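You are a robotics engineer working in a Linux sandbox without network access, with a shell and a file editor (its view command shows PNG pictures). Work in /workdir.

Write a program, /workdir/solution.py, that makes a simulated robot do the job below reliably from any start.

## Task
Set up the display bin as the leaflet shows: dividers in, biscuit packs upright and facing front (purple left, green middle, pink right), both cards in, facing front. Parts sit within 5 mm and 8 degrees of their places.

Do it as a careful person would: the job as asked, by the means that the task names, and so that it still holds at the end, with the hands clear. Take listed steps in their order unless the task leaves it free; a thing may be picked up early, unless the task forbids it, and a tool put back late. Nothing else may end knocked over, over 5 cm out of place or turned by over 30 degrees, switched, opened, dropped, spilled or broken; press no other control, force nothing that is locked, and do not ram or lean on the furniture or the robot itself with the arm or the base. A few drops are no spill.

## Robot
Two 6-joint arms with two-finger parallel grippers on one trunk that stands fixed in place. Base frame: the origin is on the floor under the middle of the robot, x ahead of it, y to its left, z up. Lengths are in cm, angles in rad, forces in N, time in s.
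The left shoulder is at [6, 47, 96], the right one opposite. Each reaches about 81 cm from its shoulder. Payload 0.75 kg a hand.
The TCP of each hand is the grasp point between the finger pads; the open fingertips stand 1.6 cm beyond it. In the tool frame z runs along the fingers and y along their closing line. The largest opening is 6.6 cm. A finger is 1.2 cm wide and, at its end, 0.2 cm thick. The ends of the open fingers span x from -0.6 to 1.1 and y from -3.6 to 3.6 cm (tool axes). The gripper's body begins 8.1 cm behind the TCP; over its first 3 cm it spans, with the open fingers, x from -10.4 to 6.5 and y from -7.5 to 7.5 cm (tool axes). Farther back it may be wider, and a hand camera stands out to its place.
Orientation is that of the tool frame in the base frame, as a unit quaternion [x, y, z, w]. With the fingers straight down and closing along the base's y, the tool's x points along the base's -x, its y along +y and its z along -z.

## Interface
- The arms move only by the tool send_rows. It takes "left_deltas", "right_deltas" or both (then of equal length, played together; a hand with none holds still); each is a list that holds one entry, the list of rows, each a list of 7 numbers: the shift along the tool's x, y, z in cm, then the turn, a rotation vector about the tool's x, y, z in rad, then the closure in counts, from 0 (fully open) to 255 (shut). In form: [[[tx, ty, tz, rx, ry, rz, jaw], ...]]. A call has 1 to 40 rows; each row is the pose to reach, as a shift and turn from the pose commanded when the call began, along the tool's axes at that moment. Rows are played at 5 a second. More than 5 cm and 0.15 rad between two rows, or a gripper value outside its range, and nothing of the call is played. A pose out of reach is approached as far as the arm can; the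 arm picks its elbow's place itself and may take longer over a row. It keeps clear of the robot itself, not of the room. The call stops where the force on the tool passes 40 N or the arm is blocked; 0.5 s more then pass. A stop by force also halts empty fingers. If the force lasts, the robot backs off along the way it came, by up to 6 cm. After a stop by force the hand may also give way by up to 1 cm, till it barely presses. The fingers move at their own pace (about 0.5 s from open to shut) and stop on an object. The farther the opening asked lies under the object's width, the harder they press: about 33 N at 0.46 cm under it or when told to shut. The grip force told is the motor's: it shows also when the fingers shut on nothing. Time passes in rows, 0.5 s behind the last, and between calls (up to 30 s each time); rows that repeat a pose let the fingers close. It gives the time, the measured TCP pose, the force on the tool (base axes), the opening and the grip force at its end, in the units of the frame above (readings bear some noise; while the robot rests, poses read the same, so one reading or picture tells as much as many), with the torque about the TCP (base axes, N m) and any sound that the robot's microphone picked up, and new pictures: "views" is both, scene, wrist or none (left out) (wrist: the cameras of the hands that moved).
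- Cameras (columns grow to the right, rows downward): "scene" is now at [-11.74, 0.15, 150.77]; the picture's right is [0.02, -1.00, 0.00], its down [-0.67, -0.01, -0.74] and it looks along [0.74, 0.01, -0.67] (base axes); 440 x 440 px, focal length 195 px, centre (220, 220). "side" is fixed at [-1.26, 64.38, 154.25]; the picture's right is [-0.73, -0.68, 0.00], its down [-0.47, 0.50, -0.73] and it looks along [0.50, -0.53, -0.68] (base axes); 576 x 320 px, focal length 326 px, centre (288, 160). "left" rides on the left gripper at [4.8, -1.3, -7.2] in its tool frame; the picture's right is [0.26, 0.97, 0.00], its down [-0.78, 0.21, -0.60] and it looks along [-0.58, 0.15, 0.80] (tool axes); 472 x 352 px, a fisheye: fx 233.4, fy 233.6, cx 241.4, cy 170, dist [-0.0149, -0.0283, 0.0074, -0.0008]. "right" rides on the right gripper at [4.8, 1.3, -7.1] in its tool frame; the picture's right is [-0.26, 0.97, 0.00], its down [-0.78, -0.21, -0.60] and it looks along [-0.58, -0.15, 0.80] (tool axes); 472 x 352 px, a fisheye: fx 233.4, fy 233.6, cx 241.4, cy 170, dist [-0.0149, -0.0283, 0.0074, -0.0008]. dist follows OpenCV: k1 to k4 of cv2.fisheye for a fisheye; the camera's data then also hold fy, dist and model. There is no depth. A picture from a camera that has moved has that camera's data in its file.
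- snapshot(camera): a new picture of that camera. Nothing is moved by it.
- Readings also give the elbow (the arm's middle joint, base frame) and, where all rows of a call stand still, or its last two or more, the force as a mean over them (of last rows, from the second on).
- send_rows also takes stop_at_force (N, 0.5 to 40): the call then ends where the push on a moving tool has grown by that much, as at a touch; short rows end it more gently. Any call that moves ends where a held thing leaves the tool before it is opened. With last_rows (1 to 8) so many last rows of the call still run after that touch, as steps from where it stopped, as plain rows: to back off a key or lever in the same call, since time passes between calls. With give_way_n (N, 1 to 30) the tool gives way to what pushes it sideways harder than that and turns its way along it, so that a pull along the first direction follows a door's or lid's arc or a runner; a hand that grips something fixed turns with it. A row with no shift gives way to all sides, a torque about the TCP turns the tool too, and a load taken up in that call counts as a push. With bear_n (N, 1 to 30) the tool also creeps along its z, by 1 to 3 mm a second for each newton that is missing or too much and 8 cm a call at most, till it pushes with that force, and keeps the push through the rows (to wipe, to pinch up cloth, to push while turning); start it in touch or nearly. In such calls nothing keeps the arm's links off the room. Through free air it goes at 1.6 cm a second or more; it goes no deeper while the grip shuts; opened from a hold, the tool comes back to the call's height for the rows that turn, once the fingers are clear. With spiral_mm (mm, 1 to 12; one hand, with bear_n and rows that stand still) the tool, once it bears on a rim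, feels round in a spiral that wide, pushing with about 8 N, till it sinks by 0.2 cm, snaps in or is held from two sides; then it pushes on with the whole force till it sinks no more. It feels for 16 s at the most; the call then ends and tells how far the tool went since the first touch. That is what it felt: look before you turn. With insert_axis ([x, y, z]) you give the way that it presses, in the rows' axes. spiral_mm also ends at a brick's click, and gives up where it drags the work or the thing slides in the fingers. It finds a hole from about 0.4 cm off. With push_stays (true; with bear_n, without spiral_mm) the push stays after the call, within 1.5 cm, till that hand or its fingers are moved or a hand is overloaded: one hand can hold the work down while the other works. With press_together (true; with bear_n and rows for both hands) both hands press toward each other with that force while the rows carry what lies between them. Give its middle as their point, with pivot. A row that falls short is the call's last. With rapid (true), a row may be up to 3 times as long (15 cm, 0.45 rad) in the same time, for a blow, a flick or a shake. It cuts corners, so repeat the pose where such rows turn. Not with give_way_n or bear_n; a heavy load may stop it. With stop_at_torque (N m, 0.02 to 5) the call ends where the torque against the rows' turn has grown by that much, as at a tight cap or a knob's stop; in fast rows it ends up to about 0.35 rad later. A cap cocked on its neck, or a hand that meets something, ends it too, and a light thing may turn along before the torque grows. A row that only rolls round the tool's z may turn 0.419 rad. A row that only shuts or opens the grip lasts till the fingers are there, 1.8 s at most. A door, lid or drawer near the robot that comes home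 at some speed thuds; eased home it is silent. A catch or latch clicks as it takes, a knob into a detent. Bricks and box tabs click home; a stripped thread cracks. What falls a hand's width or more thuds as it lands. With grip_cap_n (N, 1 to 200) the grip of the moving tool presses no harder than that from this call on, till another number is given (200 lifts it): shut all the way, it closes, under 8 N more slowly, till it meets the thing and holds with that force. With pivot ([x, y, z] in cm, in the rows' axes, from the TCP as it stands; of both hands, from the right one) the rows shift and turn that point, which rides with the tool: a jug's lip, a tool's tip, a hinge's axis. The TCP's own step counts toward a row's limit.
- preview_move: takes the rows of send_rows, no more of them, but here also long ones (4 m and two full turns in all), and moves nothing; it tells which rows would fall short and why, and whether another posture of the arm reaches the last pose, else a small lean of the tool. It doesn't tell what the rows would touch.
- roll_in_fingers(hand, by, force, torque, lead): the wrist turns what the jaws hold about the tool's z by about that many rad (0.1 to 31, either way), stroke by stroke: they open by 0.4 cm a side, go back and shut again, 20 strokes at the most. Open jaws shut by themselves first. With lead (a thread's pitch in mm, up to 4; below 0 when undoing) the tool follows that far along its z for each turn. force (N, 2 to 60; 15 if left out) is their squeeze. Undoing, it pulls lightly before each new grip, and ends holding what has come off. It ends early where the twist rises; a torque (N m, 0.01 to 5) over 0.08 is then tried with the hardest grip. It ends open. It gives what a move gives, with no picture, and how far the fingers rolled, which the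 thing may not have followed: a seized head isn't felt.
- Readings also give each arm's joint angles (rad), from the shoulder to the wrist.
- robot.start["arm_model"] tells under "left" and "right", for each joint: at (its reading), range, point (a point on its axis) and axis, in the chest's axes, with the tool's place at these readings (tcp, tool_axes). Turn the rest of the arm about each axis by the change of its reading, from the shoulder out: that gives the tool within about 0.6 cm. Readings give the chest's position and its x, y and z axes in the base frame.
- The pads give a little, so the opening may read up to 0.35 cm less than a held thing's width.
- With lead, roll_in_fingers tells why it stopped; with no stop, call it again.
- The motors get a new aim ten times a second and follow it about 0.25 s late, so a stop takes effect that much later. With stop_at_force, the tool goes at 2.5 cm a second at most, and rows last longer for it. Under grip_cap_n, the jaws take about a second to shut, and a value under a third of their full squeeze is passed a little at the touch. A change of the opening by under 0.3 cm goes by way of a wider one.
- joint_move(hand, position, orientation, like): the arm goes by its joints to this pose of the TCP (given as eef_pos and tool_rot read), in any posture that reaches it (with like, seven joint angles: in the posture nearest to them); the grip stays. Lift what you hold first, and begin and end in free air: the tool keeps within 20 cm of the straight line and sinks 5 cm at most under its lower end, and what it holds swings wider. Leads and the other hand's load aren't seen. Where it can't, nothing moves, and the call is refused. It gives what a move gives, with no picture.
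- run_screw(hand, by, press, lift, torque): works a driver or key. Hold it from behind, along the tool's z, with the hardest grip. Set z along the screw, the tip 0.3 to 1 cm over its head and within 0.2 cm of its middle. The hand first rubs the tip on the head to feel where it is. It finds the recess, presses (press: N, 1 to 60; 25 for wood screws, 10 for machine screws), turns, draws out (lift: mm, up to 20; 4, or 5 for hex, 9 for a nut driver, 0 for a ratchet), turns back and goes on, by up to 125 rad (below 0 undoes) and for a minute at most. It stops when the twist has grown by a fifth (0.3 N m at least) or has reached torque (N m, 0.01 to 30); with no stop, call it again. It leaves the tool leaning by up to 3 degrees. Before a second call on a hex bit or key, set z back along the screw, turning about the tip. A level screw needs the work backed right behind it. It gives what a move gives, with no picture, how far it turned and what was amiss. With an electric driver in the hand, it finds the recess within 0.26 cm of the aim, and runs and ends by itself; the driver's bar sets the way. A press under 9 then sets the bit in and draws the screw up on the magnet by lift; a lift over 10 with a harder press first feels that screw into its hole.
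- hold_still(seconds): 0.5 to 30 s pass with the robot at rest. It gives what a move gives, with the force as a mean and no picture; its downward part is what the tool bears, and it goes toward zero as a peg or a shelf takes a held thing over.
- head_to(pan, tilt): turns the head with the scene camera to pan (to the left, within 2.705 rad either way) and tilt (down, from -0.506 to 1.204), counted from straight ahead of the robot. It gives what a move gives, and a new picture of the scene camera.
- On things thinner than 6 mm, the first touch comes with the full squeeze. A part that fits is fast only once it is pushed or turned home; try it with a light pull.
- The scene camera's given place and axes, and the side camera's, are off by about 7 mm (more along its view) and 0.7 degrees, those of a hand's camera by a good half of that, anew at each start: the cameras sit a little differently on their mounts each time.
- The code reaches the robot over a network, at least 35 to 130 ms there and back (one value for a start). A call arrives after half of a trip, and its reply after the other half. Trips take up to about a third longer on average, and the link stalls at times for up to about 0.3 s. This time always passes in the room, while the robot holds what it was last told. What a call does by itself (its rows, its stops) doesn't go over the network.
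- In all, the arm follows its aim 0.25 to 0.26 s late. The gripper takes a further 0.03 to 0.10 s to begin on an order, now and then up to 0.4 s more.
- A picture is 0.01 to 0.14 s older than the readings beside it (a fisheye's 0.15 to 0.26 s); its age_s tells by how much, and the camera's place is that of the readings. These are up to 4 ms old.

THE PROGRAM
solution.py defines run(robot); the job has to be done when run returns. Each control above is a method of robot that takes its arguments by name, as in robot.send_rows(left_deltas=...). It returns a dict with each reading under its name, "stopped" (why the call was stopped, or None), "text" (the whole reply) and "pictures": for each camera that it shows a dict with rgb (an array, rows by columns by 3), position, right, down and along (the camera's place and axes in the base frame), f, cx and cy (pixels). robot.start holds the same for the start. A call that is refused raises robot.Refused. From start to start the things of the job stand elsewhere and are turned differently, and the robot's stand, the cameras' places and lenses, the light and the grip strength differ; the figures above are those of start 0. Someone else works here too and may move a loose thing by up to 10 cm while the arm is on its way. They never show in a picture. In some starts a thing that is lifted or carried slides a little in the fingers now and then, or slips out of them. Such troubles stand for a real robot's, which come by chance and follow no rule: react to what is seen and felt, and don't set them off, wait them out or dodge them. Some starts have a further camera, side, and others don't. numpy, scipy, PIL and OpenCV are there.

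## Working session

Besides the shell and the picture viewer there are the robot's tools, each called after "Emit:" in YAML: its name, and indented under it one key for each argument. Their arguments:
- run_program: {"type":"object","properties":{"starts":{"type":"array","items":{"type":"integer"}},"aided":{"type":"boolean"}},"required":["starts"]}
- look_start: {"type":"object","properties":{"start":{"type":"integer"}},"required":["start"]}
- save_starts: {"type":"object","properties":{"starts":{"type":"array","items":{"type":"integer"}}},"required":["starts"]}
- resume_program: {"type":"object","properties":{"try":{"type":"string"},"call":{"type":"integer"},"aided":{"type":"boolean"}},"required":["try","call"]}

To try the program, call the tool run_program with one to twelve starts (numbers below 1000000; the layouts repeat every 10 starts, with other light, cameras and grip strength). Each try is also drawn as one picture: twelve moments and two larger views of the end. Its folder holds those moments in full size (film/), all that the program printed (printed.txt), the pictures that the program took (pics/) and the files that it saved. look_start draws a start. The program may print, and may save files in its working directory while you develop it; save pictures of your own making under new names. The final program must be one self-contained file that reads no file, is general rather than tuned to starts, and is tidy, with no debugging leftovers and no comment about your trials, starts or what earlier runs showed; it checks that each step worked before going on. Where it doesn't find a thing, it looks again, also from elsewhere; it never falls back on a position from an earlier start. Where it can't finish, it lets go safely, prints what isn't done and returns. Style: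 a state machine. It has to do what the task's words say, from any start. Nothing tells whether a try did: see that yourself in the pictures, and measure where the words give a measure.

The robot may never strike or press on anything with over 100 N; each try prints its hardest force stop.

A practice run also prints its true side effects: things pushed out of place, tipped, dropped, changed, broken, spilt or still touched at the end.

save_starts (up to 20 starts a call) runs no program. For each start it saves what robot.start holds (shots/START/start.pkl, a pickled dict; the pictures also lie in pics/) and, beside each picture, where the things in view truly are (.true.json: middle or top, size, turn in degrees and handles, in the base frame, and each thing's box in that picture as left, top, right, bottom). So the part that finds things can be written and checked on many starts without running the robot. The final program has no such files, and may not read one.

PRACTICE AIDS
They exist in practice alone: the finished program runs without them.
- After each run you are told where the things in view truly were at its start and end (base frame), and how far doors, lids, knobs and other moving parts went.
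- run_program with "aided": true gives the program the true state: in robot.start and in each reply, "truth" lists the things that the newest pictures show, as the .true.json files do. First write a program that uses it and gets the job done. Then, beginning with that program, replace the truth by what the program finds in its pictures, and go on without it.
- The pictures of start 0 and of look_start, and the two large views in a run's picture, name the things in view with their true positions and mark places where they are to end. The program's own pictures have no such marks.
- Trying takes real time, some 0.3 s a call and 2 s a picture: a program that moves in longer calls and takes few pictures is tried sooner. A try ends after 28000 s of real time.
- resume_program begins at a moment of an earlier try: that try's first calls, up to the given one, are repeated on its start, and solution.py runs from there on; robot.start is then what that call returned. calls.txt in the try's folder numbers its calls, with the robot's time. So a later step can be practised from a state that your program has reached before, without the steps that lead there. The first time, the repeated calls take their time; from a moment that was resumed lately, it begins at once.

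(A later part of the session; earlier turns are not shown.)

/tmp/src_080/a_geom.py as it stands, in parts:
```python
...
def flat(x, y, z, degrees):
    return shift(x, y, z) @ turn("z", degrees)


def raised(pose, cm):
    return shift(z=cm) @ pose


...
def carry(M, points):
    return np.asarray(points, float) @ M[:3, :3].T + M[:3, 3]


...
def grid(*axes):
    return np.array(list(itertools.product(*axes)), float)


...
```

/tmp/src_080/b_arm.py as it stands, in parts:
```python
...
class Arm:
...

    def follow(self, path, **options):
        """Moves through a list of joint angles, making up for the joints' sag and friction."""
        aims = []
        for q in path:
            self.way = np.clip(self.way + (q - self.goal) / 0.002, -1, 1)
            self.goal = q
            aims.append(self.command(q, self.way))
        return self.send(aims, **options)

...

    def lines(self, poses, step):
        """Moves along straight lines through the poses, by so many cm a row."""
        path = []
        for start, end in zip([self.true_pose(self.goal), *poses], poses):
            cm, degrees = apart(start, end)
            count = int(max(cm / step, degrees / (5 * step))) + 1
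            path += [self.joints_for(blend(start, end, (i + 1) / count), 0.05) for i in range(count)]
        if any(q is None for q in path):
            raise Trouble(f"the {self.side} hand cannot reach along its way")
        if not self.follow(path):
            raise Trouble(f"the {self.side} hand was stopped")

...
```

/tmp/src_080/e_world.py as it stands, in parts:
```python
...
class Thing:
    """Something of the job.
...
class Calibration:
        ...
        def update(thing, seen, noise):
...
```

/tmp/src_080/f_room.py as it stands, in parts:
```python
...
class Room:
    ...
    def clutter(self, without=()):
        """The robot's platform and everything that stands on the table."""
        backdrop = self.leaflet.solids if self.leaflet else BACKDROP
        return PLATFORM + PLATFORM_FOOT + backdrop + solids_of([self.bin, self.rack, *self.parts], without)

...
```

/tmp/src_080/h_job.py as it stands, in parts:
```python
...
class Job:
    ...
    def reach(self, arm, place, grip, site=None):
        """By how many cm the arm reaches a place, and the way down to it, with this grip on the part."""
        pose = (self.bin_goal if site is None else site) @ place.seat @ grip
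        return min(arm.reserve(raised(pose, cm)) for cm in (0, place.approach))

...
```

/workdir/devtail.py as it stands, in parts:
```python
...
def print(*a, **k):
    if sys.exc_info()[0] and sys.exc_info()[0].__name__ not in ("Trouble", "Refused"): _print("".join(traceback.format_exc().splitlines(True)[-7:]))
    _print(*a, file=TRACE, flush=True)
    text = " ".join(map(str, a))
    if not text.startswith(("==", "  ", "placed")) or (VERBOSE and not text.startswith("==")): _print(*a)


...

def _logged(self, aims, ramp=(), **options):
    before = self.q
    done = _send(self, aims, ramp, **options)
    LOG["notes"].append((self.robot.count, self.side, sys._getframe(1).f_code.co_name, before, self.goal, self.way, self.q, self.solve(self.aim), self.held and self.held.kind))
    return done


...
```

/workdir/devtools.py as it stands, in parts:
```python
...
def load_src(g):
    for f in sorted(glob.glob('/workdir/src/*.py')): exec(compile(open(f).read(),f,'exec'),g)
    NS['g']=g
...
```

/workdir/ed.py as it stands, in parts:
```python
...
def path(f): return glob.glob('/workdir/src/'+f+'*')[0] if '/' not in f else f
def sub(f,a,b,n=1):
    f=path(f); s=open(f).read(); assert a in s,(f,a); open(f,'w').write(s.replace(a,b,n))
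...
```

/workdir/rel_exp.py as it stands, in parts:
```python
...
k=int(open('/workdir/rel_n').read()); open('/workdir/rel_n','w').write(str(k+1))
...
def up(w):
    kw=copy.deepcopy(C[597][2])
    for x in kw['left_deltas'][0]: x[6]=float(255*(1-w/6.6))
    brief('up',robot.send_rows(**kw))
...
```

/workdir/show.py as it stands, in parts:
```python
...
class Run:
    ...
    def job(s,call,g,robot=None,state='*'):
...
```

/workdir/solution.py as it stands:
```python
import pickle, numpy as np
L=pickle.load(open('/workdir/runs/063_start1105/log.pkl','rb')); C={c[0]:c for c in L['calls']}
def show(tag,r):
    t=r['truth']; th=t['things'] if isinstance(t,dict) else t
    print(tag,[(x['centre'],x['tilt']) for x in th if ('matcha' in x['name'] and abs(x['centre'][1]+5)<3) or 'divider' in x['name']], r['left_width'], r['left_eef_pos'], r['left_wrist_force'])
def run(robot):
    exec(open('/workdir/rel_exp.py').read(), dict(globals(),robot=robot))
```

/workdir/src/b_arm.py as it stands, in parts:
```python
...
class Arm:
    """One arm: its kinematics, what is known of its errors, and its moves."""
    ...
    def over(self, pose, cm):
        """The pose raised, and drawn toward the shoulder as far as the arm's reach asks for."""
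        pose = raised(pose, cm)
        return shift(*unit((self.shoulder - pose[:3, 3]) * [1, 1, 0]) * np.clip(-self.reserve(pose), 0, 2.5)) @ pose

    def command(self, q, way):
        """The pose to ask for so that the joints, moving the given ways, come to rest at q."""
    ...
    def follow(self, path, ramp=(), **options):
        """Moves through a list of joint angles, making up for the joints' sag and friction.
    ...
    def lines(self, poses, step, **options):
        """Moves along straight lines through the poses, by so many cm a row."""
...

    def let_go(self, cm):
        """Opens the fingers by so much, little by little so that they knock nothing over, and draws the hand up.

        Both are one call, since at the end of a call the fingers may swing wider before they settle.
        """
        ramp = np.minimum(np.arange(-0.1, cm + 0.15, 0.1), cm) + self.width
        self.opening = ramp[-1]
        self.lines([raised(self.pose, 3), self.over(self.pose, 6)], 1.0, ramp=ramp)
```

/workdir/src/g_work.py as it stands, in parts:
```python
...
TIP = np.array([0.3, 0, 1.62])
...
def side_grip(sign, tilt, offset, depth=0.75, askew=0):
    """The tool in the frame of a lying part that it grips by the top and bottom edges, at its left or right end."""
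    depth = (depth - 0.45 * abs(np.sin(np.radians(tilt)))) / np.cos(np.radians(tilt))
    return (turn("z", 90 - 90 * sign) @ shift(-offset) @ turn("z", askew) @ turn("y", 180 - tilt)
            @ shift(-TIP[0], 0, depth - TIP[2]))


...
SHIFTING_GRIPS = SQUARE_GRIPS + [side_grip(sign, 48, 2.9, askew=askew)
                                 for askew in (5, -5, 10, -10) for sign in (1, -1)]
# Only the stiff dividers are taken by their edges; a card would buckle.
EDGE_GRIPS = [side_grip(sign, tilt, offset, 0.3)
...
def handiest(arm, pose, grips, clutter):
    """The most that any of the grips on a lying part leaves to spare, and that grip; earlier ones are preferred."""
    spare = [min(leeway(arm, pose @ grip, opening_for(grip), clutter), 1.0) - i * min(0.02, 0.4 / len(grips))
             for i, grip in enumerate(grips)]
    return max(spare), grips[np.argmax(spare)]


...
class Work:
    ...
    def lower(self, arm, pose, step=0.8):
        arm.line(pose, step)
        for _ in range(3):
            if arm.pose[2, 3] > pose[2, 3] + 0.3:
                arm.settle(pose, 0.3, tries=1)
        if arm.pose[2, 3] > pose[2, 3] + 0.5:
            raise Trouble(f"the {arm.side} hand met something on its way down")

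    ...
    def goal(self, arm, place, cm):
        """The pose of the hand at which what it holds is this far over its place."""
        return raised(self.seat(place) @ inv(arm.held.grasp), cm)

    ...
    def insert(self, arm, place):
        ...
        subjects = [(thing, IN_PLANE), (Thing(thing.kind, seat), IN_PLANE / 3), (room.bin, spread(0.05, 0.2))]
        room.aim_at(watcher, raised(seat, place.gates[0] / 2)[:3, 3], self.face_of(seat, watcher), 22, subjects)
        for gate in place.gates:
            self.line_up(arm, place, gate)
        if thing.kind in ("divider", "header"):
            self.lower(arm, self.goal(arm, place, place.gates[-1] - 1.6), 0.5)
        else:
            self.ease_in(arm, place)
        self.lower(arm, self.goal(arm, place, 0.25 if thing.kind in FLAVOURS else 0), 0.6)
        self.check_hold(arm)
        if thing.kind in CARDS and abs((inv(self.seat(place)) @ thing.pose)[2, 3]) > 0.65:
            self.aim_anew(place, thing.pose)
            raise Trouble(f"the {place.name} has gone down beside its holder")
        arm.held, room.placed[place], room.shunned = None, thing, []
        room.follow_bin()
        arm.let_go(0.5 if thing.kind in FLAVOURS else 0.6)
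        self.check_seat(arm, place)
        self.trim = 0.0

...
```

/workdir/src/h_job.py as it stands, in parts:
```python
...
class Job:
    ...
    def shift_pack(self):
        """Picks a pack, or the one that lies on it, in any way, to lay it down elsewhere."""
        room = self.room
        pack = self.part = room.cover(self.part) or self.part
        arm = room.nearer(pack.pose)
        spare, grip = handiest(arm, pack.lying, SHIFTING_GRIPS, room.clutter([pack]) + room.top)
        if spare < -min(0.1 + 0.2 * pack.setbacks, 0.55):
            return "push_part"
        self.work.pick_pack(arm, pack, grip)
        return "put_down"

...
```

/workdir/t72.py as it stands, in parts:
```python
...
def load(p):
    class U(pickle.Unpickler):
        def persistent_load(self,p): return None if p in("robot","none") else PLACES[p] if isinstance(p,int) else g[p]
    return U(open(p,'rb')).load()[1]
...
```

Emit:
resume_program:
  try: "063_start1105"
  call: 594
  aided: true

```text
start 1105: the program ran to its end; ended at 1148 s after 13 calls; force stops 0; side effects: w matcha2 is still touched; picture: runs/085_start1105/film.png
truly, at the start (base frame, cm): bin divider middle [65.7, -36.3, 77.6], turned -98.0 degrees; bin divider middle [68.7, -36.7, 77.6], turned -98.0 degrees; price ticket middle [62.6, -35.9, 77.0], turned -98.0 degrees; header card middle [71.7, -37.1, 78.2], turned -98.0 degrees; blueberry biscuit pack middle [66.0, -53.1, 75.0], turned 118.0 degrees; blueberry biscuit pack middle [35.5, 9.8, 75.0], turned -62.0 degrees; blueberry biscuit pack middle [63.5, 28.0, 75.0], turned -92.0 degrees; blueberry biscuit pack middle [32.7, -31.2, 75.0], turned -129.0 degrees; blueberry biscuit pack middle [45.7, 15.6, 75.0], turned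 -75.0 degrees; matcha biscuit pack middle [51.7, -36.8, 75.0], turned -76.0 degrees; matcha biscuit pack middle [55.5, 21.0, 75.0], turned -94.0 degrees; matcha biscuit pack middle [53.3, -53.9, 75.0], turned -56.0 degrees; matcha biscuit pack middle [52.4, 34.7, 75.0], turned -81.0 degrees; matcha biscuit pack middle [64.6, 41.6, 75.0], turned -96.0 degrees; strawberry biscuit pack middle [43.3, 28.7, 75.0], turned -92.0 degrees; strawberry biscuit pack middle [45.6, -25.3, 75.0], turned -90.0 degrees
truly, at the end (base frame, cm): bin divider middle [47.6, -0.9, 77.5], turned -179.0 degrees; bin divider middle [47.9, -9.6, 77.5], turned -179.0 degrees; price ticket middle [57.9, -35.7, 77.0], turned -100.0 degrees; header card middle [67.3, -37.3, 78.2], turned -100.0 degrees; blueberry biscuit pack middle [41.0, 3.4, 77.3], turned -89.0 degrees; blueberry biscuit pack middle [44.3, 3.1, 77.3], turned -89.0 degrees; blueberry biscuit pack middle [50.7, 3.4, 77.3], turned -89.0 degrees; blueberry biscuit pack middle [53.8, 3.4, 77.3], turned -89.0 degrees; blueberry biscuit pack middle [47.4, 3.4, 77.3], turned -89.0 degrees; matcha biscuit pack middle [41.1, -38.7, 75.0], turned -91.0 degrees; matcha biscuit pack middle [54.0, -5.2, 77.3], turned -89.0 degrees; matcha biscuit pack middle [47.6, -5.7, 77.4], turned -89.0 degrees; matcha biscuit pack middle [51.1, -5.0, 77.2], turned -89.0 degrees; matcha biscuit pack middle [64.6, 41.6, 75.0], turned -96.0 degrees; strawberry biscuit pack middle [43.3, 28.7, 75.0], turned -92.0 degrees; strawberry biscuit pack middle [45.6, -25.3, 75.0], turned -90.0 degrees
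variant 18
extra 0.7 [(47.7, -5.5, 77.3, 87), (51.1, -5.0, 77.2, 71)] [90, 88, 88, 90, 90] 2.55 [47.92, -4.53, 86.95] t1122.6
extra 0.6 [(47.6, -5.5, 77.3, 89), (51.1, -5.0, 77.2, 71)] [90, 88, 88, 90, 90] 2.55 [47.84, -4.37, 86.94] t1130.0
extra 0.7 [(47.6, -5.5, 77.3, 90), (51.1, -5.0, 77.2, 71)] [90, 88, 88, 90, 90] 2.55 [47.88, -4.3, 86.91] t1137.5
extra 0.7 [(47.6, -5.5, 77.3, 90), (51.1, -5.0, 77.2, 71)] [90, 88, 88, 90, 90] 2.55 [47.91, -4.28, 87.04] t1144.8
```

```bash
cd /workdir && cp /tmp/src_063/b_arm.py src/b_arm.py && python - <<'EOF'
from ed import *
s=open(path('b')).read().rstrip('\n')+'''

    def let_go(self, cm):
        """Opens the fingers by so much and draws the hand up.

        Both are one call, since at the end of a call the fingers may swing wider and knock something over.
        """
        self.opening = self.width + cm
        self.lines([raised(self.pose, 3), self.over(self.pose, 6)], 1.0, pause=5)


'''
open(path('b'),'w').write(s)
sub('b','''    def follow(self, path, **options):
        """Moves through a list of joint angles, making up for the joints' sag and friction."""
        aims = []''','''    def follow(self, path, pause=0, **options):
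        """Waits for so many rows, and moves through a list of joint angles, making up for sag and friction."""
        aims = [self.aim] * pause''')
sub('b','    def lines(self, poses, step):','    def lines(self, poses, step, pause=0):')
sub('b','        if not self.follow(path):\n','        if not self.follow(path, pause):\n')
sub('g','0.5 if thing.kind in FLAVOURS else 0.6','0.45 if thing.kind in FLAVOURS else 0.6')
sub('g','''        self.lower(arm, self.goal(arm, place, 0.25 if thing.kind in FLAVOURS else 0), 0.6)
''','''        # The fingers thicken toward the hand; they stay high enough to open without touching the pack behind.
        drop = np.clip(1.25 - carry(inv(thing.grasp), TIP)[1], 0.25, 0.4) if thing.kind in FLAVOURS else 0
        self.lower(arm, self.goal(arm, place, drop), 0.6)
''')
sub('g','''# Only the stiff dividers''','''# The last resort for a pack at the end of the arm's reach.
FAR_GRIPS = [side_grip(sign, tilt, 3.45, askew=askew)
             for askew, tilt, sign in grid((0, 6, -6, 12, -12), (46, 50), (1, -1))]
# Only the stiff dividers''')
sub('h','''        spare, grip = handiest(arm, pack.lying, SHIFTING_GRIPS, room.clutter([pack]) + room.top)
        if spare < -min(0.1 + 0.2 * pack.setbacks, 0.55):''','''        grips = SHIFTING_GRIPS + FAR_GRIPS * (pack.setbacks > 2)
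        spare, grip = handiest(arm, pack.lying, grips, room.clutter([pack]) + room.top)
        if spare < -min(0.1 + 0.2 * pack.setbacks, 0.55):''')
EOF
sed -i 's/def _logged(self, aims, ramp=(), \*\*options)/def _logged(self, aims, **options)/; s/done = _send(self, aims, ramp, \*\*options)/done = _send(self, aims, **options)/' devtail.py
cat > t89.py <<'EOF'
from show import *
g={}; load_src(g); globals().update({k:v for k,v in g.items() if k[0]!='_'})
for run in ('1102','1105','1107'):
    r=Run('063_start'+run); job=r.job(-1,g); room=job.room; arm=room.left; cl=room.clutter()+room.top
    print([('%.2f>%.2f'%tuple(handiest(arm,Thing('purple',flat(x,y,room.table+1.03,h)).lying,G,cl)[0] for G in (SHIFTING_GRIPS,SHIFTING_GRIPS+FAR_GRIPS))) for x,y,h in ((79.7,32.7,-2),(81,33,-10),(79,33,-30))])
class R:
    start=pickle.load(open('/workdir/shots/0/start.pkl','rb'))
    def send_rows(s,**k): print(np.round(k['left_deltas'][0],2)[:,[0,1,2,6]].T); return dict(s.start,stopped=None,text='')
a=Arm(R(),'left'); a.aim=a.command(a.q,a.way); a.width=2.04; a.let_go(0.45)
r=Run('063_start1105'); room=r.job(-1,g).room
print([round(float(np.clip(1.25 - carry(inv(t.grasp), TIP)[1], 0.25, 0.4)),2) for p,t in room.placed.items() if p.kind in FLAVOURS])
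EOF
timeout 60 python t89.py; diff /tmp/src_063/g_work.py src/g_work.py | head -70; python build.py final; python lint.py; awk 'length>120' solution.py | wc -l; grep -n "follow(" solution.py
```

```text
['0.14>0.57', '-1.56>-0.53', '0.42>0.61']
['-0.29>0.26', '-1.67>-1.20', '0.10>0.61']
['-0.70>-0.06', '-1.62>-1.15', '0.14>0.61']
[[  0.     0.     0.     0.     0.    -0.04  -0.03  -0.01   0.01   0.04   0.06   0.09]
 [  0.     0.     0.     0.     0.    -0.04  -0.02  -0.01   0.01   0.03   0.05   0.07]
 [  0.     0.     0.     0.     0.    -1.44  -2.19  -2.94  -3.69  -4.69  -5.69  -6.69]
 [158.8  158.8  158.8  158.8  158.8  158.8  158.8  158.8  158.8  158.8  158.8  158.8 ]]
[0.4, 0.25, 0.25, 0.39, 0.37, 0.25, 0.25, 0.4, 0.4, 0.4, 0.33, 0.33, 0.25, 0.25, 0.27]
49a50,52
> # The last resort for a pack at the end of the arm's reach.
> FAR_GRIPS = [side_grip(sign, tilt, 3.45, askew=askew)
>              for askew, tilt, sign in grid((0, 6, -6, 12, -12), (46, 50), (1, -1))]
59c62
<         pinches = [(33, 0.3, 1.0), (36, 0.4, 1.2), (33, 1.0, 1.0), *grid((24, 12), (0.3, 1.0), [1.0])]
---
>         pinches = [(33, 0.3, 1.12), (36, 0.4, 1.2), (33, 1.0, 1.12), *grid((24, 12), (0.3, 1.0), [1.0])]
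517c520
<         """The hand's poses while the corner away from a side dips in, is led on by so many cm, and the other follows."""
---
>         """The hand's poses as the corner away from a side dips in, is led on by so many cm, and the other follows."""
564c567,569
<         self.lower(arm, self.goal(arm, place, 0.25 if thing.kind in FLAVOURS else 0), 0.6)
---
>         # The fingers thicken toward the hand; they stay high enough to open without touching the pack behind.
>         drop = np.clip(1.25 - carry(inv(thing.grasp), TIP)[1], 0.25, 0.4) if thing.kind in FLAVOURS else 0
>         self.lower(arm, self.goal(arm, place, drop), 0.6)
569d573
<         arm.grip(arm.width + 0.6)
572c576
<         arm.lines([raised(arm.pose, 3), arm.over(arm.pose, 6)], 1.0)
---
>         arm.let_go(0.45 if thing.kind in FLAVOURS else 0.6)
576,580c580,582
<     def check_seat(self, arm, place):
<         """Looks at the part that a hand has just set in, and takes it out again if it does not sit in its place."""
<         room, thing = self.room, self.room.placed[place]
<         view = room.look(arm.partner)
<         room.calibration.loosen(room.bin, *NUDGED)
---
>     def sight_placed(self, thing, view):
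>         """The fit of a part that has been set in, also where it has come to rest some way above its place."""
>         room = self.room
586a589,601
>         return fit
> 
>     def check_seat(self, arm, place):
>         """Looks at the part that a hand has just set in, and takes it out again if it does not sit in its place."""
>         room, thing, watcher = self.room, self.room.placed[place], arm.partner
>         room.calibration.loosen(room.bin, *NUDGED)
>         fit = self.sight_placed(thing, room.look(watcher))
>         if fit.score < 0.5 and thing.kind in CARDS:
>             view = room.look_at(watcher, thing.pose[:3, 3], self.face_of(thing.pose, watcher), 30)
>             fit = self.sight_placed(thing, view)
>             if fit.score < 0.5:
>                 room.lead = room.placed.pop(place).pose
>                 raise Trouble(f"the {place.name} does not show in its place")
2875 lines
unused _
unused run
result never used pull_bin
result never used put_down
result never used hand_over
result never used let_go
result never used insert
lines over [(100, 270), (110, 116), (120, 0), (125, 0), (130, 0), (140, 0)]
1456 print(trouble)
2441 print(f"{self.task}, {self.state}: {trouble}")
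2651 print(f"{self.task}: no such part is to be seen")
2874 print("Not done: " + ", ".join(job.undone) if job.undone else "The display bin is set up.")
0
347:    def follow(self, path, pause=0, **options):
371:        if not self.follow(path, pause):
1376:        if not arm.follow(path):
1388:            arm.follow(self.route(arm, home) or arm.joint_path(home))
```

```bash
cd /workdir && cp solution.py /tmp/final_086.py; rm -rf /tmp/src_086; cp -r src /tmp/src_086
```

```text
(no output)
```

Emit:
run_program:
  starts: [2010,2011,2012,2013,2014,2015,2016,2017,2018,2019]

```text
start 2010: the program ran to its end; ended at 1757 s after 976 calls; force stops 0; side effects: none; picture: runs/086_start2010/film.png
truly, at the start (base frame, cm): bin divider middle [72.4, -35.4, 77.6], turned -90.0 degrees; bin divider middle [75.4, -35.4, 77.6], turned -90.0 degrees; price ticket middle [69.2, -35.4, 77.0], turned -90.0 degrees; header card middle [78.4, -35.4, 78.2], turned -90.0 degrees; blueberry biscuit pack middle [59.7, -44.2, 75.0], turned -117.0 degrees; blueberry biscuit pack middle [41.5, 21.9, 75.0], turned -100.0 degrees; blueberry biscuit pack middle [63.7, 31.8, 75.0], turned -56.0 degrees; blueberry biscuit pack middle [33.4, -33.4, 75.0], turned -134.0 degrees; blueberry biscuit pack middle [54.2, 20.2, 75.0], turned -110.0 degrees; matcha biscuit pack middle [46.8, -32.9, 75.0], turned -99.0 degrees; matcha biscuit pack middle [52.2, 31.8, 75.0], turned -94.0 degrees; matcha biscuit pack middle [48.6, -47.6, 75.0], turned -101.0 degrees; matcha biscuit pack middle [52.4, 48.5, 75.0], turned -94.0 degrees; matcha biscuit pack middle [77.4, 39.0, 75.0], turned -92.0 degrees; strawberry biscuit pack middle [42.8, 32.2, 75.0], turned -93.0 degrees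; strawberry biscuit pack middle [41.6, -19.9, 75.0], turned -70.0 degrees
truly, at the end (base frame, cm): bin divider middle [48.1, 1.7, 77.5], turned 180.0 degrees; bin divider middle [48.1, -6.8, 77.5], turned 180.0 degrees; price ticket middle [38.3, -2.5, 77.1], turned -90.0 degrees; header card middle [58.3, -2.7, 82.7], turned -90.0 degrees; blueberry biscuit pack middle [54.4, 6.0, 77.3], turned -90.0 degrees; blueberry biscuit pack middle [44.8, 5.8, 77.3], turned -90.0 degrees; blueberry biscuit pack middle [48.0, 5.9, 77.3], turned -91.0 degrees; blueberry biscuit pack middle [51.2, 6.0, 77.3], turned -90.0 degrees; blueberry biscuit pack middle [41.6, 5.9, 77.3], turned -90.0 degrees; matcha biscuit pack middle [44.8, -2.6, 77.3], turned -90.0 degrees; matcha biscuit pack middle [51.2, -2.9, 77.3], turned -91.0 degrees; matcha biscuit pack middle [48.0, -2.5, 77.3], turned -90.0 degrees; matcha biscuit pack middle [54.4, -2.9, 77.3], turned -91.0 degrees; matcha biscuit pack middle [41.6, -2.8, 77.3], turned -90.0 degrees; strawberry biscuit pack middle [51.1, -11.4, 77.3], turned -90.0 degrees; strawberry biscuit pack middle [41.5, -11.1, 77.3], turned -90.0 degrees
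The display bin is set up.

start 2011: the program ran to its end; ended at 1600 s after 927 calls; force stops 0; side effects: none; picture: runs/086_start2011/film.png
truly, at the start (base frame, cm): bin divider middle [67.9, -32.4, 77.6], turned -123.0 degrees; bin divider middle [70.4, -34.1, 77.6], turned -123.0 degrees; price ticket middle [65.2, -30.7, 77.0], turned -123.0 degrees; header card middle [72.9, -35.7, 78.2], turned -123.0 degrees; blueberry biscuit pack middle [55.1, -47.0, 75.0], turned -82.0 degrees; blueberry biscuit pack middle [34.3, 18.8, 75.0], turned -81.0 degrees; blueberry biscuit pack middle [71.6, 33.0, 75.0], turned -87.0 degrees; blueberry biscuit pack middle [45.0, -34.0, 75.0], turned -91.0 degrees; blueberry biscuit pack middle [47.4, 20.5, 75.0], turned -112.0 degrees; matcha biscuit pack middle [52.6, -35.3, 75.0], turned -89.0 degrees; matcha biscuit pack middle [54.2, 33.6, 75.0], turned -107.0 degrees; matcha biscuit pack middle [36.6, -45.2, 75.0], turned -77.0 degrees; matcha biscuit pack middle [52.5, 45.2, 75.0], turned -88.0 degrees; matcha biscuit pack middle [62.2, 46.1, 75.0], turned -97.0 degrees; strawberry biscuit pack middle [37.1, 31.9, 75.0], turned -68.0 degrees; strawberry biscuit pack middle [33.7, -16.0, 75.0], turned -52.0 degrees
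truly, at the end (base frame, cm): bin divider middle [48.5, 1.6, 77.5], turned 180.0 degrees; bin divider middle [48.6, -7.0, 77.5], turned 180.0 degrees; price ticket middle [38.7, -2.7, 77.1], turned -90.0 degrees; header card middle [58.6, -2.9, 82.7], turned -90.0 degrees; blueberry biscuit pack middle [54.9, 6.1, 77.3], turned -90.0 degrees; blueberry biscuit pack middle [45.3, 5.7, 77.3], turned -90.0 degrees; blueberry biscuit pack middle [42.1, 5.8, 77.3], turned -90.0 degrees; blueberry biscuit pack middle [51.7, 5.9, 77.3], turned -90.0 degrees; blueberry biscuit pack middle [48.5, 5.7, 77.3], turned -90.0 degrees; matcha biscuit pack middle [48.4, -2.4, 77.3], turned -90.0 degrees; matcha biscuit pack middle [42.1, -2.8, 77.3], turned -90.0 degrees; matcha biscuit pack middle [45.2, -2.6, 77.3], turned -90.0 degrees; matcha biscuit pack middle [51.6, -2.9, 77.3], turned -91.0 degrees; matcha biscuit pack middle [54.8, -3.0, 77.3], turned -90.0 degrees; strawberry biscuit pack middle [54.8, -11.4, 77.3], turned -90.0 degrees; strawberry biscuit pack middle [42.0, -11.4, 77.3], turned -90.0 degrees
green pack 4, take_pack: the left hand was stopped
The display bin is set up.

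start 2012: the program ran to its end; ended at 1956 s after 1089 calls; force stops 0; side effects: none; picture: runs/086_start2012/film.png
truly, at the start (base frame, cm): bin divider middle [74.1, -34.7, 77.6], turned -62.0 degrees; bin divider middle [76.8, -33.3, 77.6], turned -62.0 degrees; price ticket middle [71.3, -36.2, 77.0], turned -62.0 degrees; header card middle [79.5, -31.9, 78.2], turned -62.0 degrees; blueberry biscuit pack middle [55.3, -44.6, 75.0], turned -111.0 degrees; blueberry biscuit pack middle [37.5, 21.7, 75.0], turned -108.0 degrees; blueberry biscuit pack middle [70.6, 33.8, 75.0], turned -66.0 degrees; blueberry biscuit pack middle [44.4, -31.9, 75.0], turned -126.0 degrees; blueberry biscuit pack middle [54.1, 21.6, 75.0], turned -116.0 degrees; matcha biscuit pack middle [54.1, -32.3, 75.0], turned -86.0 degrees; matcha biscuit pack middle [53.1, 32.3, 75.0], turned -8.0 degrees; matcha biscuit pack middle [45.4, -47.0, 75.0], turned -69.0 degrees; matcha biscuit pack middle [53.4, 48.6, 75.0], turned -85.0 degrees; matcha biscuit pack middle [62.5, 49.3, 75.0], turned -83.0 degrees; strawberry biscuit pack middle [43.9, 31.8, 75.0], turned -84.0 degrees; strawberry biscuit pack middle [45.7, -20.1, 75.0], turned -98.0 degrees
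truly, at the end (base frame, cm): bin divider middle [48.3, 1.6, 77.5], turned 179.0 degrees; bin divider middle [48.3, -7.0, 77.5], turned 179.0 degrees; price ticket middle [38.5, -2.6, 77.1], turned -91.0 degrees; header card middle [58.4, -2.9, 82.7], turned -91.0 degrees; blueberry biscuit pack middle [54.6, 6.0, 77.3], turned -90.0 degrees; blueberry biscuit pack middle [45.0, 5.8, 77.3], turned -91.0 degrees; blueberry biscuit pack middle [41.8, 5.9, 77.3], turned -91.0 degrees; blueberry biscuit pack middle [51.4, 5.8, 77.3], turned -91.0 degrees; blueberry biscuit pack middle [48.2, 5.8, 77.3], turned -91.0 degrees; matcha biscuit pack middle [44.9, -2.5, 77.3], turned -91.0 degrees; matcha biscuit pack middle [48.1, -2.9, 77.3], turned -91.0 degrees; matcha biscuit pack middle [41.7, -2.5, 77.3], turned -91.0 degrees; matcha biscuit pack middle [51.3, -3.0, 77.3], turned -91.0 degrees; matcha biscuit pack middle [54.5, -3.0, 77.3], turned -91.0 degrees; strawberry biscuit pack middle [51.3, -11.4, 77.3], turned -91.0 degrees; strawberry biscuit pack middle [44.9, -11.4, 77.3], turned -90.0 degrees
left divider, shift_pack: a pack is not where it was
purple pack 2, take_pack: the left hand was stopped
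green pack 2, take_pack: the right hand was stopped
The display bin is set up.

start 2013: the program ran to its end; ended at 1679 s after 968 calls; force stops 0; side effects: none; picture: runs/086_start2013/film.png
truly, at the start (base frame, cm): bin divider middle [65.7, -35.1, 77.6], turned -104.0 degrees; bin divider middle [68.6, -35.8, 77.6], turned -104.0 degrees; price ticket middle [62.6, -34.3, 77.0], turned -104.0 degrees; header card middle [71.6, -36.5, 78.2], turned -104.0 degrees; blueberry biscuit pack middle [54.8, -45.8, 75.0], turned -89.0 degrees; blueberry biscuit pack middle [31.1, 15.7, 75.0], turned -81.0 degrees; blueberry biscuit pack middle [74.1, 31.6, 75.0], turned -93.0 degrees; blueberry biscuit pack middle [38.5, -31.9, 75.0], turned -97.0 degrees; blueberry biscuit pack middle [55.4, 20.8, 75.0], turned -108.0 degrees; matcha biscuit pack middle [52.4, -32.7, 75.0], turned -69.0 degrees; matcha biscuit pack middle [55.2, 31.2, 75.0], turned -78.0 degrees; matcha biscuit pack middle [45.1, -44.3, 75.0], turned -86.0 degrees; matcha biscuit pack middle [53.3, 46.3, 75.0], turned -94.0 degrees; matcha biscuit pack middle [61.9, 42.2, 75.0], turned -93.0 degrees; strawberry biscuit pack middle [42.4, 25.3, 75.0], turned -2.0 degrees; strawberry biscuit pack middle [41.2, -21.2, 75.0], turned -117.0 degrees
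truly, at the end (base frame, cm): bin divider middle [47.9, 2.4, 77.5], turned -179.0 degrees; bin divider middle [48.0, -6.3, 77.5], turned -180.0 degrees; price ticket middle [38.1, -2.0, 77.1], turned -89.0 degrees; header card middle [58.1, -1.9, 82.7], turned -89.0 degrees; blueberry biscuit pack middle [54.1, 6.6, 77.3], turned -89.0 degrees; blueberry biscuit pack middle [47.7, 6.4, 77.3], turned -90.0 degrees; blueberry biscuit pack middle [41.3, 6.3, 77.3], turned -89.0 degrees; blueberry biscuit pack middle [50.9, 6.7, 77.3], turned -89.0 degrees; blueberry biscuit pack middle [44.5, 6.5, 77.3], turned -89.0 degrees; matcha biscuit pack middle [47.8, -1.9, 77.3], turned -89.0 degrees; matcha biscuit pack middle [54.2, -2.2, 77.3], turned -90.0 degrees; matcha biscuit pack middle [44.6, -2.1, 77.3], turned -90.0 degrees; matcha biscuit pack middle [51.0, -2.3, 77.3], turned -89.0 degrees; matcha biscuit pack middle [41.4, -2.4, 77.3], turned -89.0 degrees; strawberry biscuit pack middle [54.3, -10.8, 77.3], turned -90.0 degrees; strawberry biscuit pack middle [44.7, -10.7, 77.3], turned -90.0 degrees
green pack 5, take_pack: the left fingers shut to 0.00 cm, not to 5.80
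green pack 5, take_pack: a pack is not where it was
The display bin is set up.

start 2014: the program ran to its end; ended at 1901 s after 1029 calls; force stops 0; side effects: none; picture: runs/086_start2014/film.png
truly, at the start (base frame, cm): bin divider middle [66.1, -37.5, 77.6], turned -84.0 degrees; bin divider middle [69.1, -37.2, 77.6], turned -84.0 degrees; price ticket middle [63.0, -37.8, 77.0], turned -84.0 degrees; header card middle [72.1, -36.9, 78.2], turned -84.0 degrees; blueberry biscuit pack middle [52.4, -44.6, 75.0], turned -85.0 degrees; blueberry biscuit pack middle [39.2, 21.8, 75.0], turned -110.0 degrees; blueberry biscuit pack middle [67.2, 32.6, 75.0], turned -95.0 degrees; blueberry biscuit pack middle [33.9, -30.1, 75.0], turned -103.0 degrees; blueberry biscuit pack middle [51.6, 20.8, 75.0], turned -107.0 degrees; matcha biscuit pack middle [48.1, -32.5, 75.0], turned -99.0 degrees; matcha biscuit pack middle [55.2, 34.0, 75.0], turned -81.0 degrees; matcha biscuit pack middle [40.7, -42.3, 75.0], turned -84.0 degrees; matcha biscuit pack middle [54.3, 44.1, 75.0], turned -76.0 degrees; matcha biscuit pack middle [77.6, 35.0, 75.0], turned -115.0 degrees; strawberry biscuit pack middle [46.7, 33.0, 75.0], turned -81.0 degrees; strawberry biscuit pack middle [33.4, -13.3, 75.0], turned -99.0 degrees
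truly, at the end (base frame, cm): bin divider middle [48.6, 1.7, 77.5], turned 179.0 degrees; bin divider middle [48.5, -6.9, 77.5], turned 180.0 degrees; price ticket middle [38.7, -2.6, 77.1], turned -90.0 degrees; header card middle [58.7, -2.8, 82.7], turned -90.0 degrees; blueberry biscuit pack middle [51.7, 6.1, 77.3], turned -90.0 degrees; blueberry biscuit pack middle [45.3, 6.0, 77.3], turned -90.0 degrees; blueberry biscuit pack middle [42.1, 6.2, 77.3], turned -90.0 degrees; blueberry biscuit pack middle [55.0, 5.9, 77.3], turned -90.0 degrees; blueberry biscuit pack middle [48.5, 5.8, 77.3], turned -91.0 degrees; matcha biscuit pack middle [48.5, -2.8, 77.3], turned -90.0 degrees; matcha biscuit pack middle [51.6, -2.7, 77.3], turned -91.0 degrees; matcha biscuit pack middle [45.2, -2.7, 77.3], turned -90.0 degrees; matcha biscuit pack middle [54.8, -2.6, 77.3], turned -90.0 degrees; matcha biscuit pack middle [42.1, -2.5, 77.3], turned -91.0 degrees; strawberry biscuit pack middle [48.4, -11.3, 77.3], turned -90.0 degrees; strawberry biscuit pack middle [42.0, -10.9, 77.3], turned -90.0 degrees
purple pack 4, take_pack: a pack is not where it was
purple pack 3, hand_over: the left hand has lost its hold, the fingers stand at 0.00 cm
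green pack 2, hand_over: the right hand was stopped on its way
The display bin is set up.

start 2015: the program ran to its end; ended at 1833 s after 999 calls; force stops 0; side effects: none; picture: runs/086_start2015/film.png
truly, at the start (base frame, cm): bin divider middle [65.7, -36.3, 77.6], turned -98.0 degrees; bin divider middle [68.7, -36.7, 77.6], turned -98.0 degrees; price ticket middle [62.6, -35.8, 77.0], turned -98.0 degrees; header card middle [71.7, -37.1, 78.2], turned -98.0 degrees; blueberry biscuit pack middle [66.0, -53.0, 75.0], turned 118.0 degrees; blueberry biscuit pack middle [35.5, 9.8, 75.0], turned -62.0 degrees; blueberry biscuit pack middle [63.5, 28.1, 75.0], turned -92.0 degrees; blueberry biscuit pack middle [32.7, -31.2, 75.0], turned -129.0 degrees; blueberry biscuit pack middle [45.7, 15.6, 75.0], turned -75.0 degrees; matcha biscuit pack middle [51.7, -36.8, 75.0], turned -76.0 degrees; matcha biscuit pack middle [55.5, 21.0, 75.0], turned -94.0 degrees; matcha biscuit pack middle [53.3, -53.9, 75.0], turned -56.0 degrees; matcha biscuit pack middle [52.4, 34.7, 75.0], turned -81.0 degrees; matcha biscuit pack middle [64.6, 41.6, 75.0], turned -96.0 degrees; strawberry biscuit pack middle [43.3, 28.7, 75.0], turned -92.0 degrees; strawberry biscuit pack middle [45.6, -25.2, 75.0], turned -90.0 degrees
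truly, at the end (base frame, cm): bin divider middle [47.3, -1.2, 77.5], turned -177.0 degrees; bin divider middle [47.8, -9.7, 77.5], turned -177.0 degrees; price ticket middle [37.6, -5.9, 77.1], turned -87.0 degrees; header card middle [57.6, -5.0, 82.7], turned -87.0 degrees; blueberry biscuit pack middle [50.1, 3.4, 77.3], turned -87.0 degrees; blueberry biscuit pack middle [40.6, 2.7, 77.3], turned -87.0 degrees; blueberry biscuit pack middle [47.0, 3.0, 77.3], turned -88.0 degrees; blueberry biscuit pack middle [53.3, 3.4, 77.3], turned -87.0 degrees; blueberry biscuit pack middle [43.7, 3.0, 77.3], turned -87.0 degrees; matcha biscuit pack middle [41.0, -5.8, 77.3], turned -87.0 degrees; matcha biscuit pack middle [50.6, -5.6, 77.3], turned -87.0 degrees; matcha biscuit pack middle [44.2, -5.4, 77.3], turned -87.0 degrees; matcha biscuit pack middle [47.4, -5.5, 77.3], turned -87.0 degrees; matcha biscuit pack middle [53.7, -5.4, 77.3], turned -87.0 degrees; strawberry biscuit pack middle [54.1, -13.7, 77.3], turned -87.0 degrees; strawberry biscuit pack middle [44.6, -14.0, 77.3], turned -87.0 degrees
The display bin is set up.

start 2016: the program ran to its end; ended at 1768 s after 978 calls; force stops 0; side effects: none; picture: runs/086_start2016/film.png
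truly, at the start (base frame, cm): bin divider middle [71.3, -37.5, 77.6], turned -59.0 degrees; bin divider middle [73.9, -36.0, 77.6], turned -59.0 degrees; price ticket middle [68.6, -39.1, 77.0], turned -59.0 degrees; header card middle [76.5, -34.4, 78.2], turned -59.0 degrees; blueberry biscuit pack middle [54.0, -44.3, 75.0], turned -78.0 degrees; blueberry biscuit pack middle [45.0, 21.5, 75.0], turned -110.0 degrees; blueberry biscuit pack middle [62.3, 31.1, 75.0], turned -98.0 degrees; blueberry biscuit pack middle [39.5, -31.9, 75.0], turned -131.0 degrees; blueberry biscuit pack middle [54.8, 20.1, 75.0], turned -90.0 degrees; matcha biscuit pack middle [52.6, -33.9, 75.0], turned -87.0 degrees; matcha biscuit pack middle [52.8, 32.7, 75.0], turned -99.0 degrees; matcha biscuit pack middle [39.2, -44.3, 75.0], turned -51.0 degrees; matcha biscuit pack middle [57.0, 44.7, 75.0], turned -91.0 degrees; matcha biscuit pack middle [73.8, 34.4, 75.0], turned -97.0 degrees; strawberry biscuit pack middle [43.9, 32.3, 75.0], turned -107.0 degrees; strawberry biscuit pack middle [45.6, -19.8, 75.0], turned -75.0 degrees
truly, at the end (base frame, cm): bin divider middle [48.4, 1.5, 77.5], turned -180.0 degrees; bin divider middle [48.5, -7.0, 77.5], turned -180.0 degrees; price ticket middle [38.6, -2.8, 77.1], turned -90.0 degrees; header card middle [58.6, -2.7, 82.7], turned -90.0 degrees; blueberry biscuit pack middle [51.5, 5.9, 77.3], turned -90.0 degrees; blueberry biscuit pack middle [48.3, 5.8, 77.3], turned -90.0 degrees; blueberry biscuit pack middle [41.9, 5.7, 77.3], turned -90.0 degrees; blueberry biscuit pack middle [54.7, 6.0, 77.3], turned -90.0 degrees; blueberry biscuit pack middle [45.1, 5.7, 77.3], turned -90.0 degrees; matcha biscuit pack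 middle [45.1, -2.5, 77.3], turned -90.0 degrees; matcha biscuit pack middle [51.5, -2.5, 77.3], turned -90.0 degrees; matcha biscuit pack middle [48.3, -2.7, 77.3], turned -90.0 degrees; matcha biscuit pack middle [54.7, -3.1, 77.3], turned -90.0 degrees; matcha biscuit pack middle [41.9, -3.0, 77.3], turned -90.0 degrees; strawberry biscuit pack middle [51.5, -11.4, 77.3], turned -90.0 degrees; strawberry biscuit pack middle [45.2, -11.5, 77.3], turned -90.0 degrees
The display bin is set up.

start 2017: the program ran to its end; ended at 1753 s after 976 calls; force stops 0; side effects: none; picture: runs/086_start2017/film.png
truly, at the start (base frame, cm): bin divider middle [75.6, -31.4, 77.6], turned -121.0 degrees; bin divider middle [78.2, -33.0, 77.6], turned -121.0 degrees; price ticket middle [72.9, -29.8, 77.0], turned -121.0 degrees; header card middle [80.8, -34.6, 78.2], turned -121.0 degrees; blueberry biscuit pack middle [57.6, -46.6, 75.0], turned -60.0 degrees; blueberry biscuit pack middle [38.3, 21.2, 75.0], turned -90.0 degrees; blueberry biscuit pack middle [72.2, 33.8, 75.0], turned -78.0 degrees; blueberry biscuit pack middle [34.7, -31.8, 75.0], turned -119.0 degrees; blueberry biscuit pack middle [48.3, 21.2, 75.0], turned -106.0 degrees; matcha biscuit pack middle [56.9, -33.7, 75.0], turned 81.0 degrees; matcha biscuit pack middle [55.4, 33.2, 75.0], turned -56.0 degrees; matcha biscuit pack middle [39.4, -44.5, 75.0], turned -102.0 degrees; matcha biscuit pack middle [55.0, 45.0, 75.0], turned -91.0 degrees; matcha biscuit pack middle [68.2, 45.7, 75.0], turned -115.0 degrees; strawberry biscuit pack middle [34.9, 32.4, 75.0], turned -73.0 degrees; strawberry biscuit pack middle [32.0, -15.1, 75.0], turned -87.0 degrees
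truly, at the end (base frame, cm): bin divider middle [48.5, 1.6, 77.5], turned 180.0 degrees; bin divider middle [48.5, -7.0, 77.5], turned 180.0 degrees; price ticket middle [38.7, -2.7, 77.1], turned -90.0 degrees; header card middle [58.7, -2.8, 82.7], turned -90.0 degrees; blueberry biscuit pack middle [54.8, 6.1, 77.3], turned -90.0 degrees; blueberry biscuit pack middle [45.2, 5.7, 77.3], turned -90.0 degrees; blueberry biscuit pack middle [42.0, 6.1, 77.3], turned -90.0 degrees; blueberry biscuit pack middle [51.6, 6.0, 77.3], turned -90.0 degrees; blueberry biscuit pack middle [48.4, 5.9, 77.3], turned -90.0 degrees; matcha biscuit pack middle [45.2, -2.5, 77.3], turned -90.0 degrees; matcha biscuit pack middle [51.6, -2.9, 77.3], turned -91.0 degrees; matcha biscuit pack middle [48.3, -2.5, 77.3], turned -90.0 degrees; matcha biscuit pack middle [54.7, -2.9, 77.3], turned -90.0 degrees; matcha biscuit pack middle [41.9, -2.6, 77.3], turned -90.0 degrees; strawberry biscuit pack middle [48.5, -10.9, 77.3], turned -90.0 degrees; strawberry biscuit pack middle [45.1, -11.1, 77.3], turned -90.0 degrees
The display bin is set up.

start 2018: the program ran to its end; ended at 1682 s after 917 calls; force stops 0; side effects: none; picture: runs/086_start2018/film.png
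truly, at the start (base frame, cm): bin divider middle [73.3, -34.9, 77.6], turned -109.0 degrees; bin divider middle [76.1, -35.8, 77.6], turned -109.0 degrees; price ticket middle [70.3, -33.8, 77.0], turned -109.0 degrees; header card middle [79.0, -36.8, 78.2], turned -109.0 degrees; blueberry biscuit pack middle [57.7, -44.2, 75.0], turned -152.0 degrees; blueberry biscuit pack middle [35.5, 17.1, 75.0], turned -83.0 degrees; blueberry biscuit pack middle [62.3, 32.4, 75.0], turned -92.0 degrees; blueberry biscuit pack middle [33.6, -23.4, 75.0], turned -62.0 degrees; blueberry biscuit pack middle [46.0, 20.7, 75.0], turned -70.0 degrees; matcha biscuit pack middle [47.4, -33.0, 75.0], turned -59.0 degrees; matcha biscuit pack middle [54.3, 33.2, 75.0], turned -86.0 degrees; matcha biscuit pack middle [36.6, -40.5, 75.0], turned -59.0 degrees; matcha biscuit pack middle [54.7, 48.6, 75.0], turned -113.0 degrees; matcha biscuit pack middle [76.8, 39.5, 75.0], turned -103.0 degrees; strawberry biscuit pack middle [40.9, 33.3, 75.0], turned -112.0 degrees; strawberry biscuit pack middle [45.3, -21.6, 75.0], turned -77.0 degrees
truly, at the end (base frame, cm): bin divider middle [48.4, 1.6, 77.5], turned 180.0 degrees; bin divider middle [48.5, -6.9, 77.5], turned 180.0 degrees; price ticket middle [38.6, -2.7, 77.1], turned -90.0 degrees; header card middle [58.4, -2.7, 82.7], turned -90.0 degrees; blueberry biscuit pack middle [54.7, 5.9, 77.3], turned -90.0 degrees; blueberry biscuit pack middle [41.9, 5.7, 77.3], turned -90.0 degrees; blueberry biscuit pack middle [48.3, 5.9, 77.3], turned -90.0 degrees; blueberry biscuit pack middle [51.5, 6.1, 77.3], turned -90.0 degrees; blueberry biscuit pack middle [45.1, 5.7, 77.3], turned -90.0 degrees; matcha biscuit pack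 middle [48.3, -2.6, 77.3], turned -90.0 degrees; matcha biscuit pack middle [51.4, -2.9, 77.3], turned -90.0 degrees; matcha biscuit pack middle [45.1, -2.5, 77.3], turned -90.0 degrees; matcha biscuit pack middle [54.6, -3.0, 77.3], turned -90.0 degrees; matcha biscuit pack middle [41.8, -2.8, 77.3], turned -90.0 degrees; strawberry biscuit pack middle [51.4, -11.5, 77.3], turned -90.0 degrees; strawberry biscuit pack middle [45.0, -11.4, 77.3], turned -90.0 degrees
The display bin is set up.

start 2019: the program ran to its end; ended at 1939 s after 1045 calls; force stops 0; side effects: none; picture: runs/086_start2019/film.png
truly, at the start (base frame, cm): bin divider middle [67.0, -41.1, 77.6], turned -75.0 degrees; bin divider middle [69.9, -40.3, 77.6], turned -75.0 degrees; price ticket middle [63.9, -41.9, 77.0], turned -75.0 degrees; header card middle [72.8, -39.6, 78.2], turned -75.0 degrees; blueberry biscuit pack middle [54.7, -52.7, 75.0], turned -84.0 degrees; blueberry biscuit pack middle [37.1, 17.1, 75.0], turned -47.0 degrees; blueberry biscuit pack middle [67.3, 27.5, 75.0], turned -48.0 degrees; blueberry biscuit pack middle [35.1, -27.5, 75.0], turned -75.0 degrees; blueberry biscuit pack middle [56.0, 16.0, 75.0], turned -94.0 degrees; matcha biscuit pack middle [54.6, -38.4, 75.0], turned -67.0 degrees; matcha biscuit pack middle [57.6, 26.9, 75.0], turned -87.0 degrees; matcha biscuit pack middle [32.3, -47.0, 75.0], turned -47.0 degrees; matcha biscuit pack middle [53.2, 38.6, 75.0], turned -108.0 degrees; matcha biscuit pack middle [66.4, 43.9, 75.0], turned -80.0 degrees; strawberry biscuit pack middle [34.6, 28.3, 75.0], turned -74.0 degrees; strawberry biscuit pack middle [35.5, -14.7, 75.0], turned -119.0 degrees
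truly, at the end (base frame, cm): bin divider middle [47.4, -0.5, 77.5], turned -177.0 degrees; bin divider middle [47.8, -9.1, 77.5], turned -177.0 degrees; price ticket middle [37.8, -5.3, 77.1], turned -88.0 degrees; header card middle [57.8, -4.4, 82.7], turned -88.0 degrees; blueberry biscuit pack middle [50.3, 3.9, 77.3], turned -87.0 degrees; blueberry biscuit pack middle [43.9, 3.6, 77.3], turned -87.0 degrees; blueberry biscuit pack middle [40.7, 3.5, 77.3], turned -87.0 degrees; blueberry biscuit pack middle [53.5, 3.8, 77.3], turned -87.0 degrees; blueberry biscuit pack middle [47.1, 4.0, 77.3], turned -87.0 degrees; matcha biscuit pack middle [44.3, -5.0, 77.3], turned -87.0 degrees; matcha biscuit pack middle [53.9, -4.7, 77.3], turned -87.0 degrees; matcha biscuit pack middle [47.5, -5.0, 77.3], turned -87.0 degrees; matcha biscuit pack middle [50.7, -5.0, 77.3], turned -87.0 degrees; matcha biscuit pack middle [41.1, -5.0, 77.3], turned -87.0 degrees; strawberry biscuit pack middle [51.0, -13.3, 77.3], turned -87.0 degrees; strawberry biscuit pack middle [41.4, -13.8, 77.3], turned -87.0 degrees
purple pack 3, take_pack: a pack is not where it was
The display bin is set up.
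```

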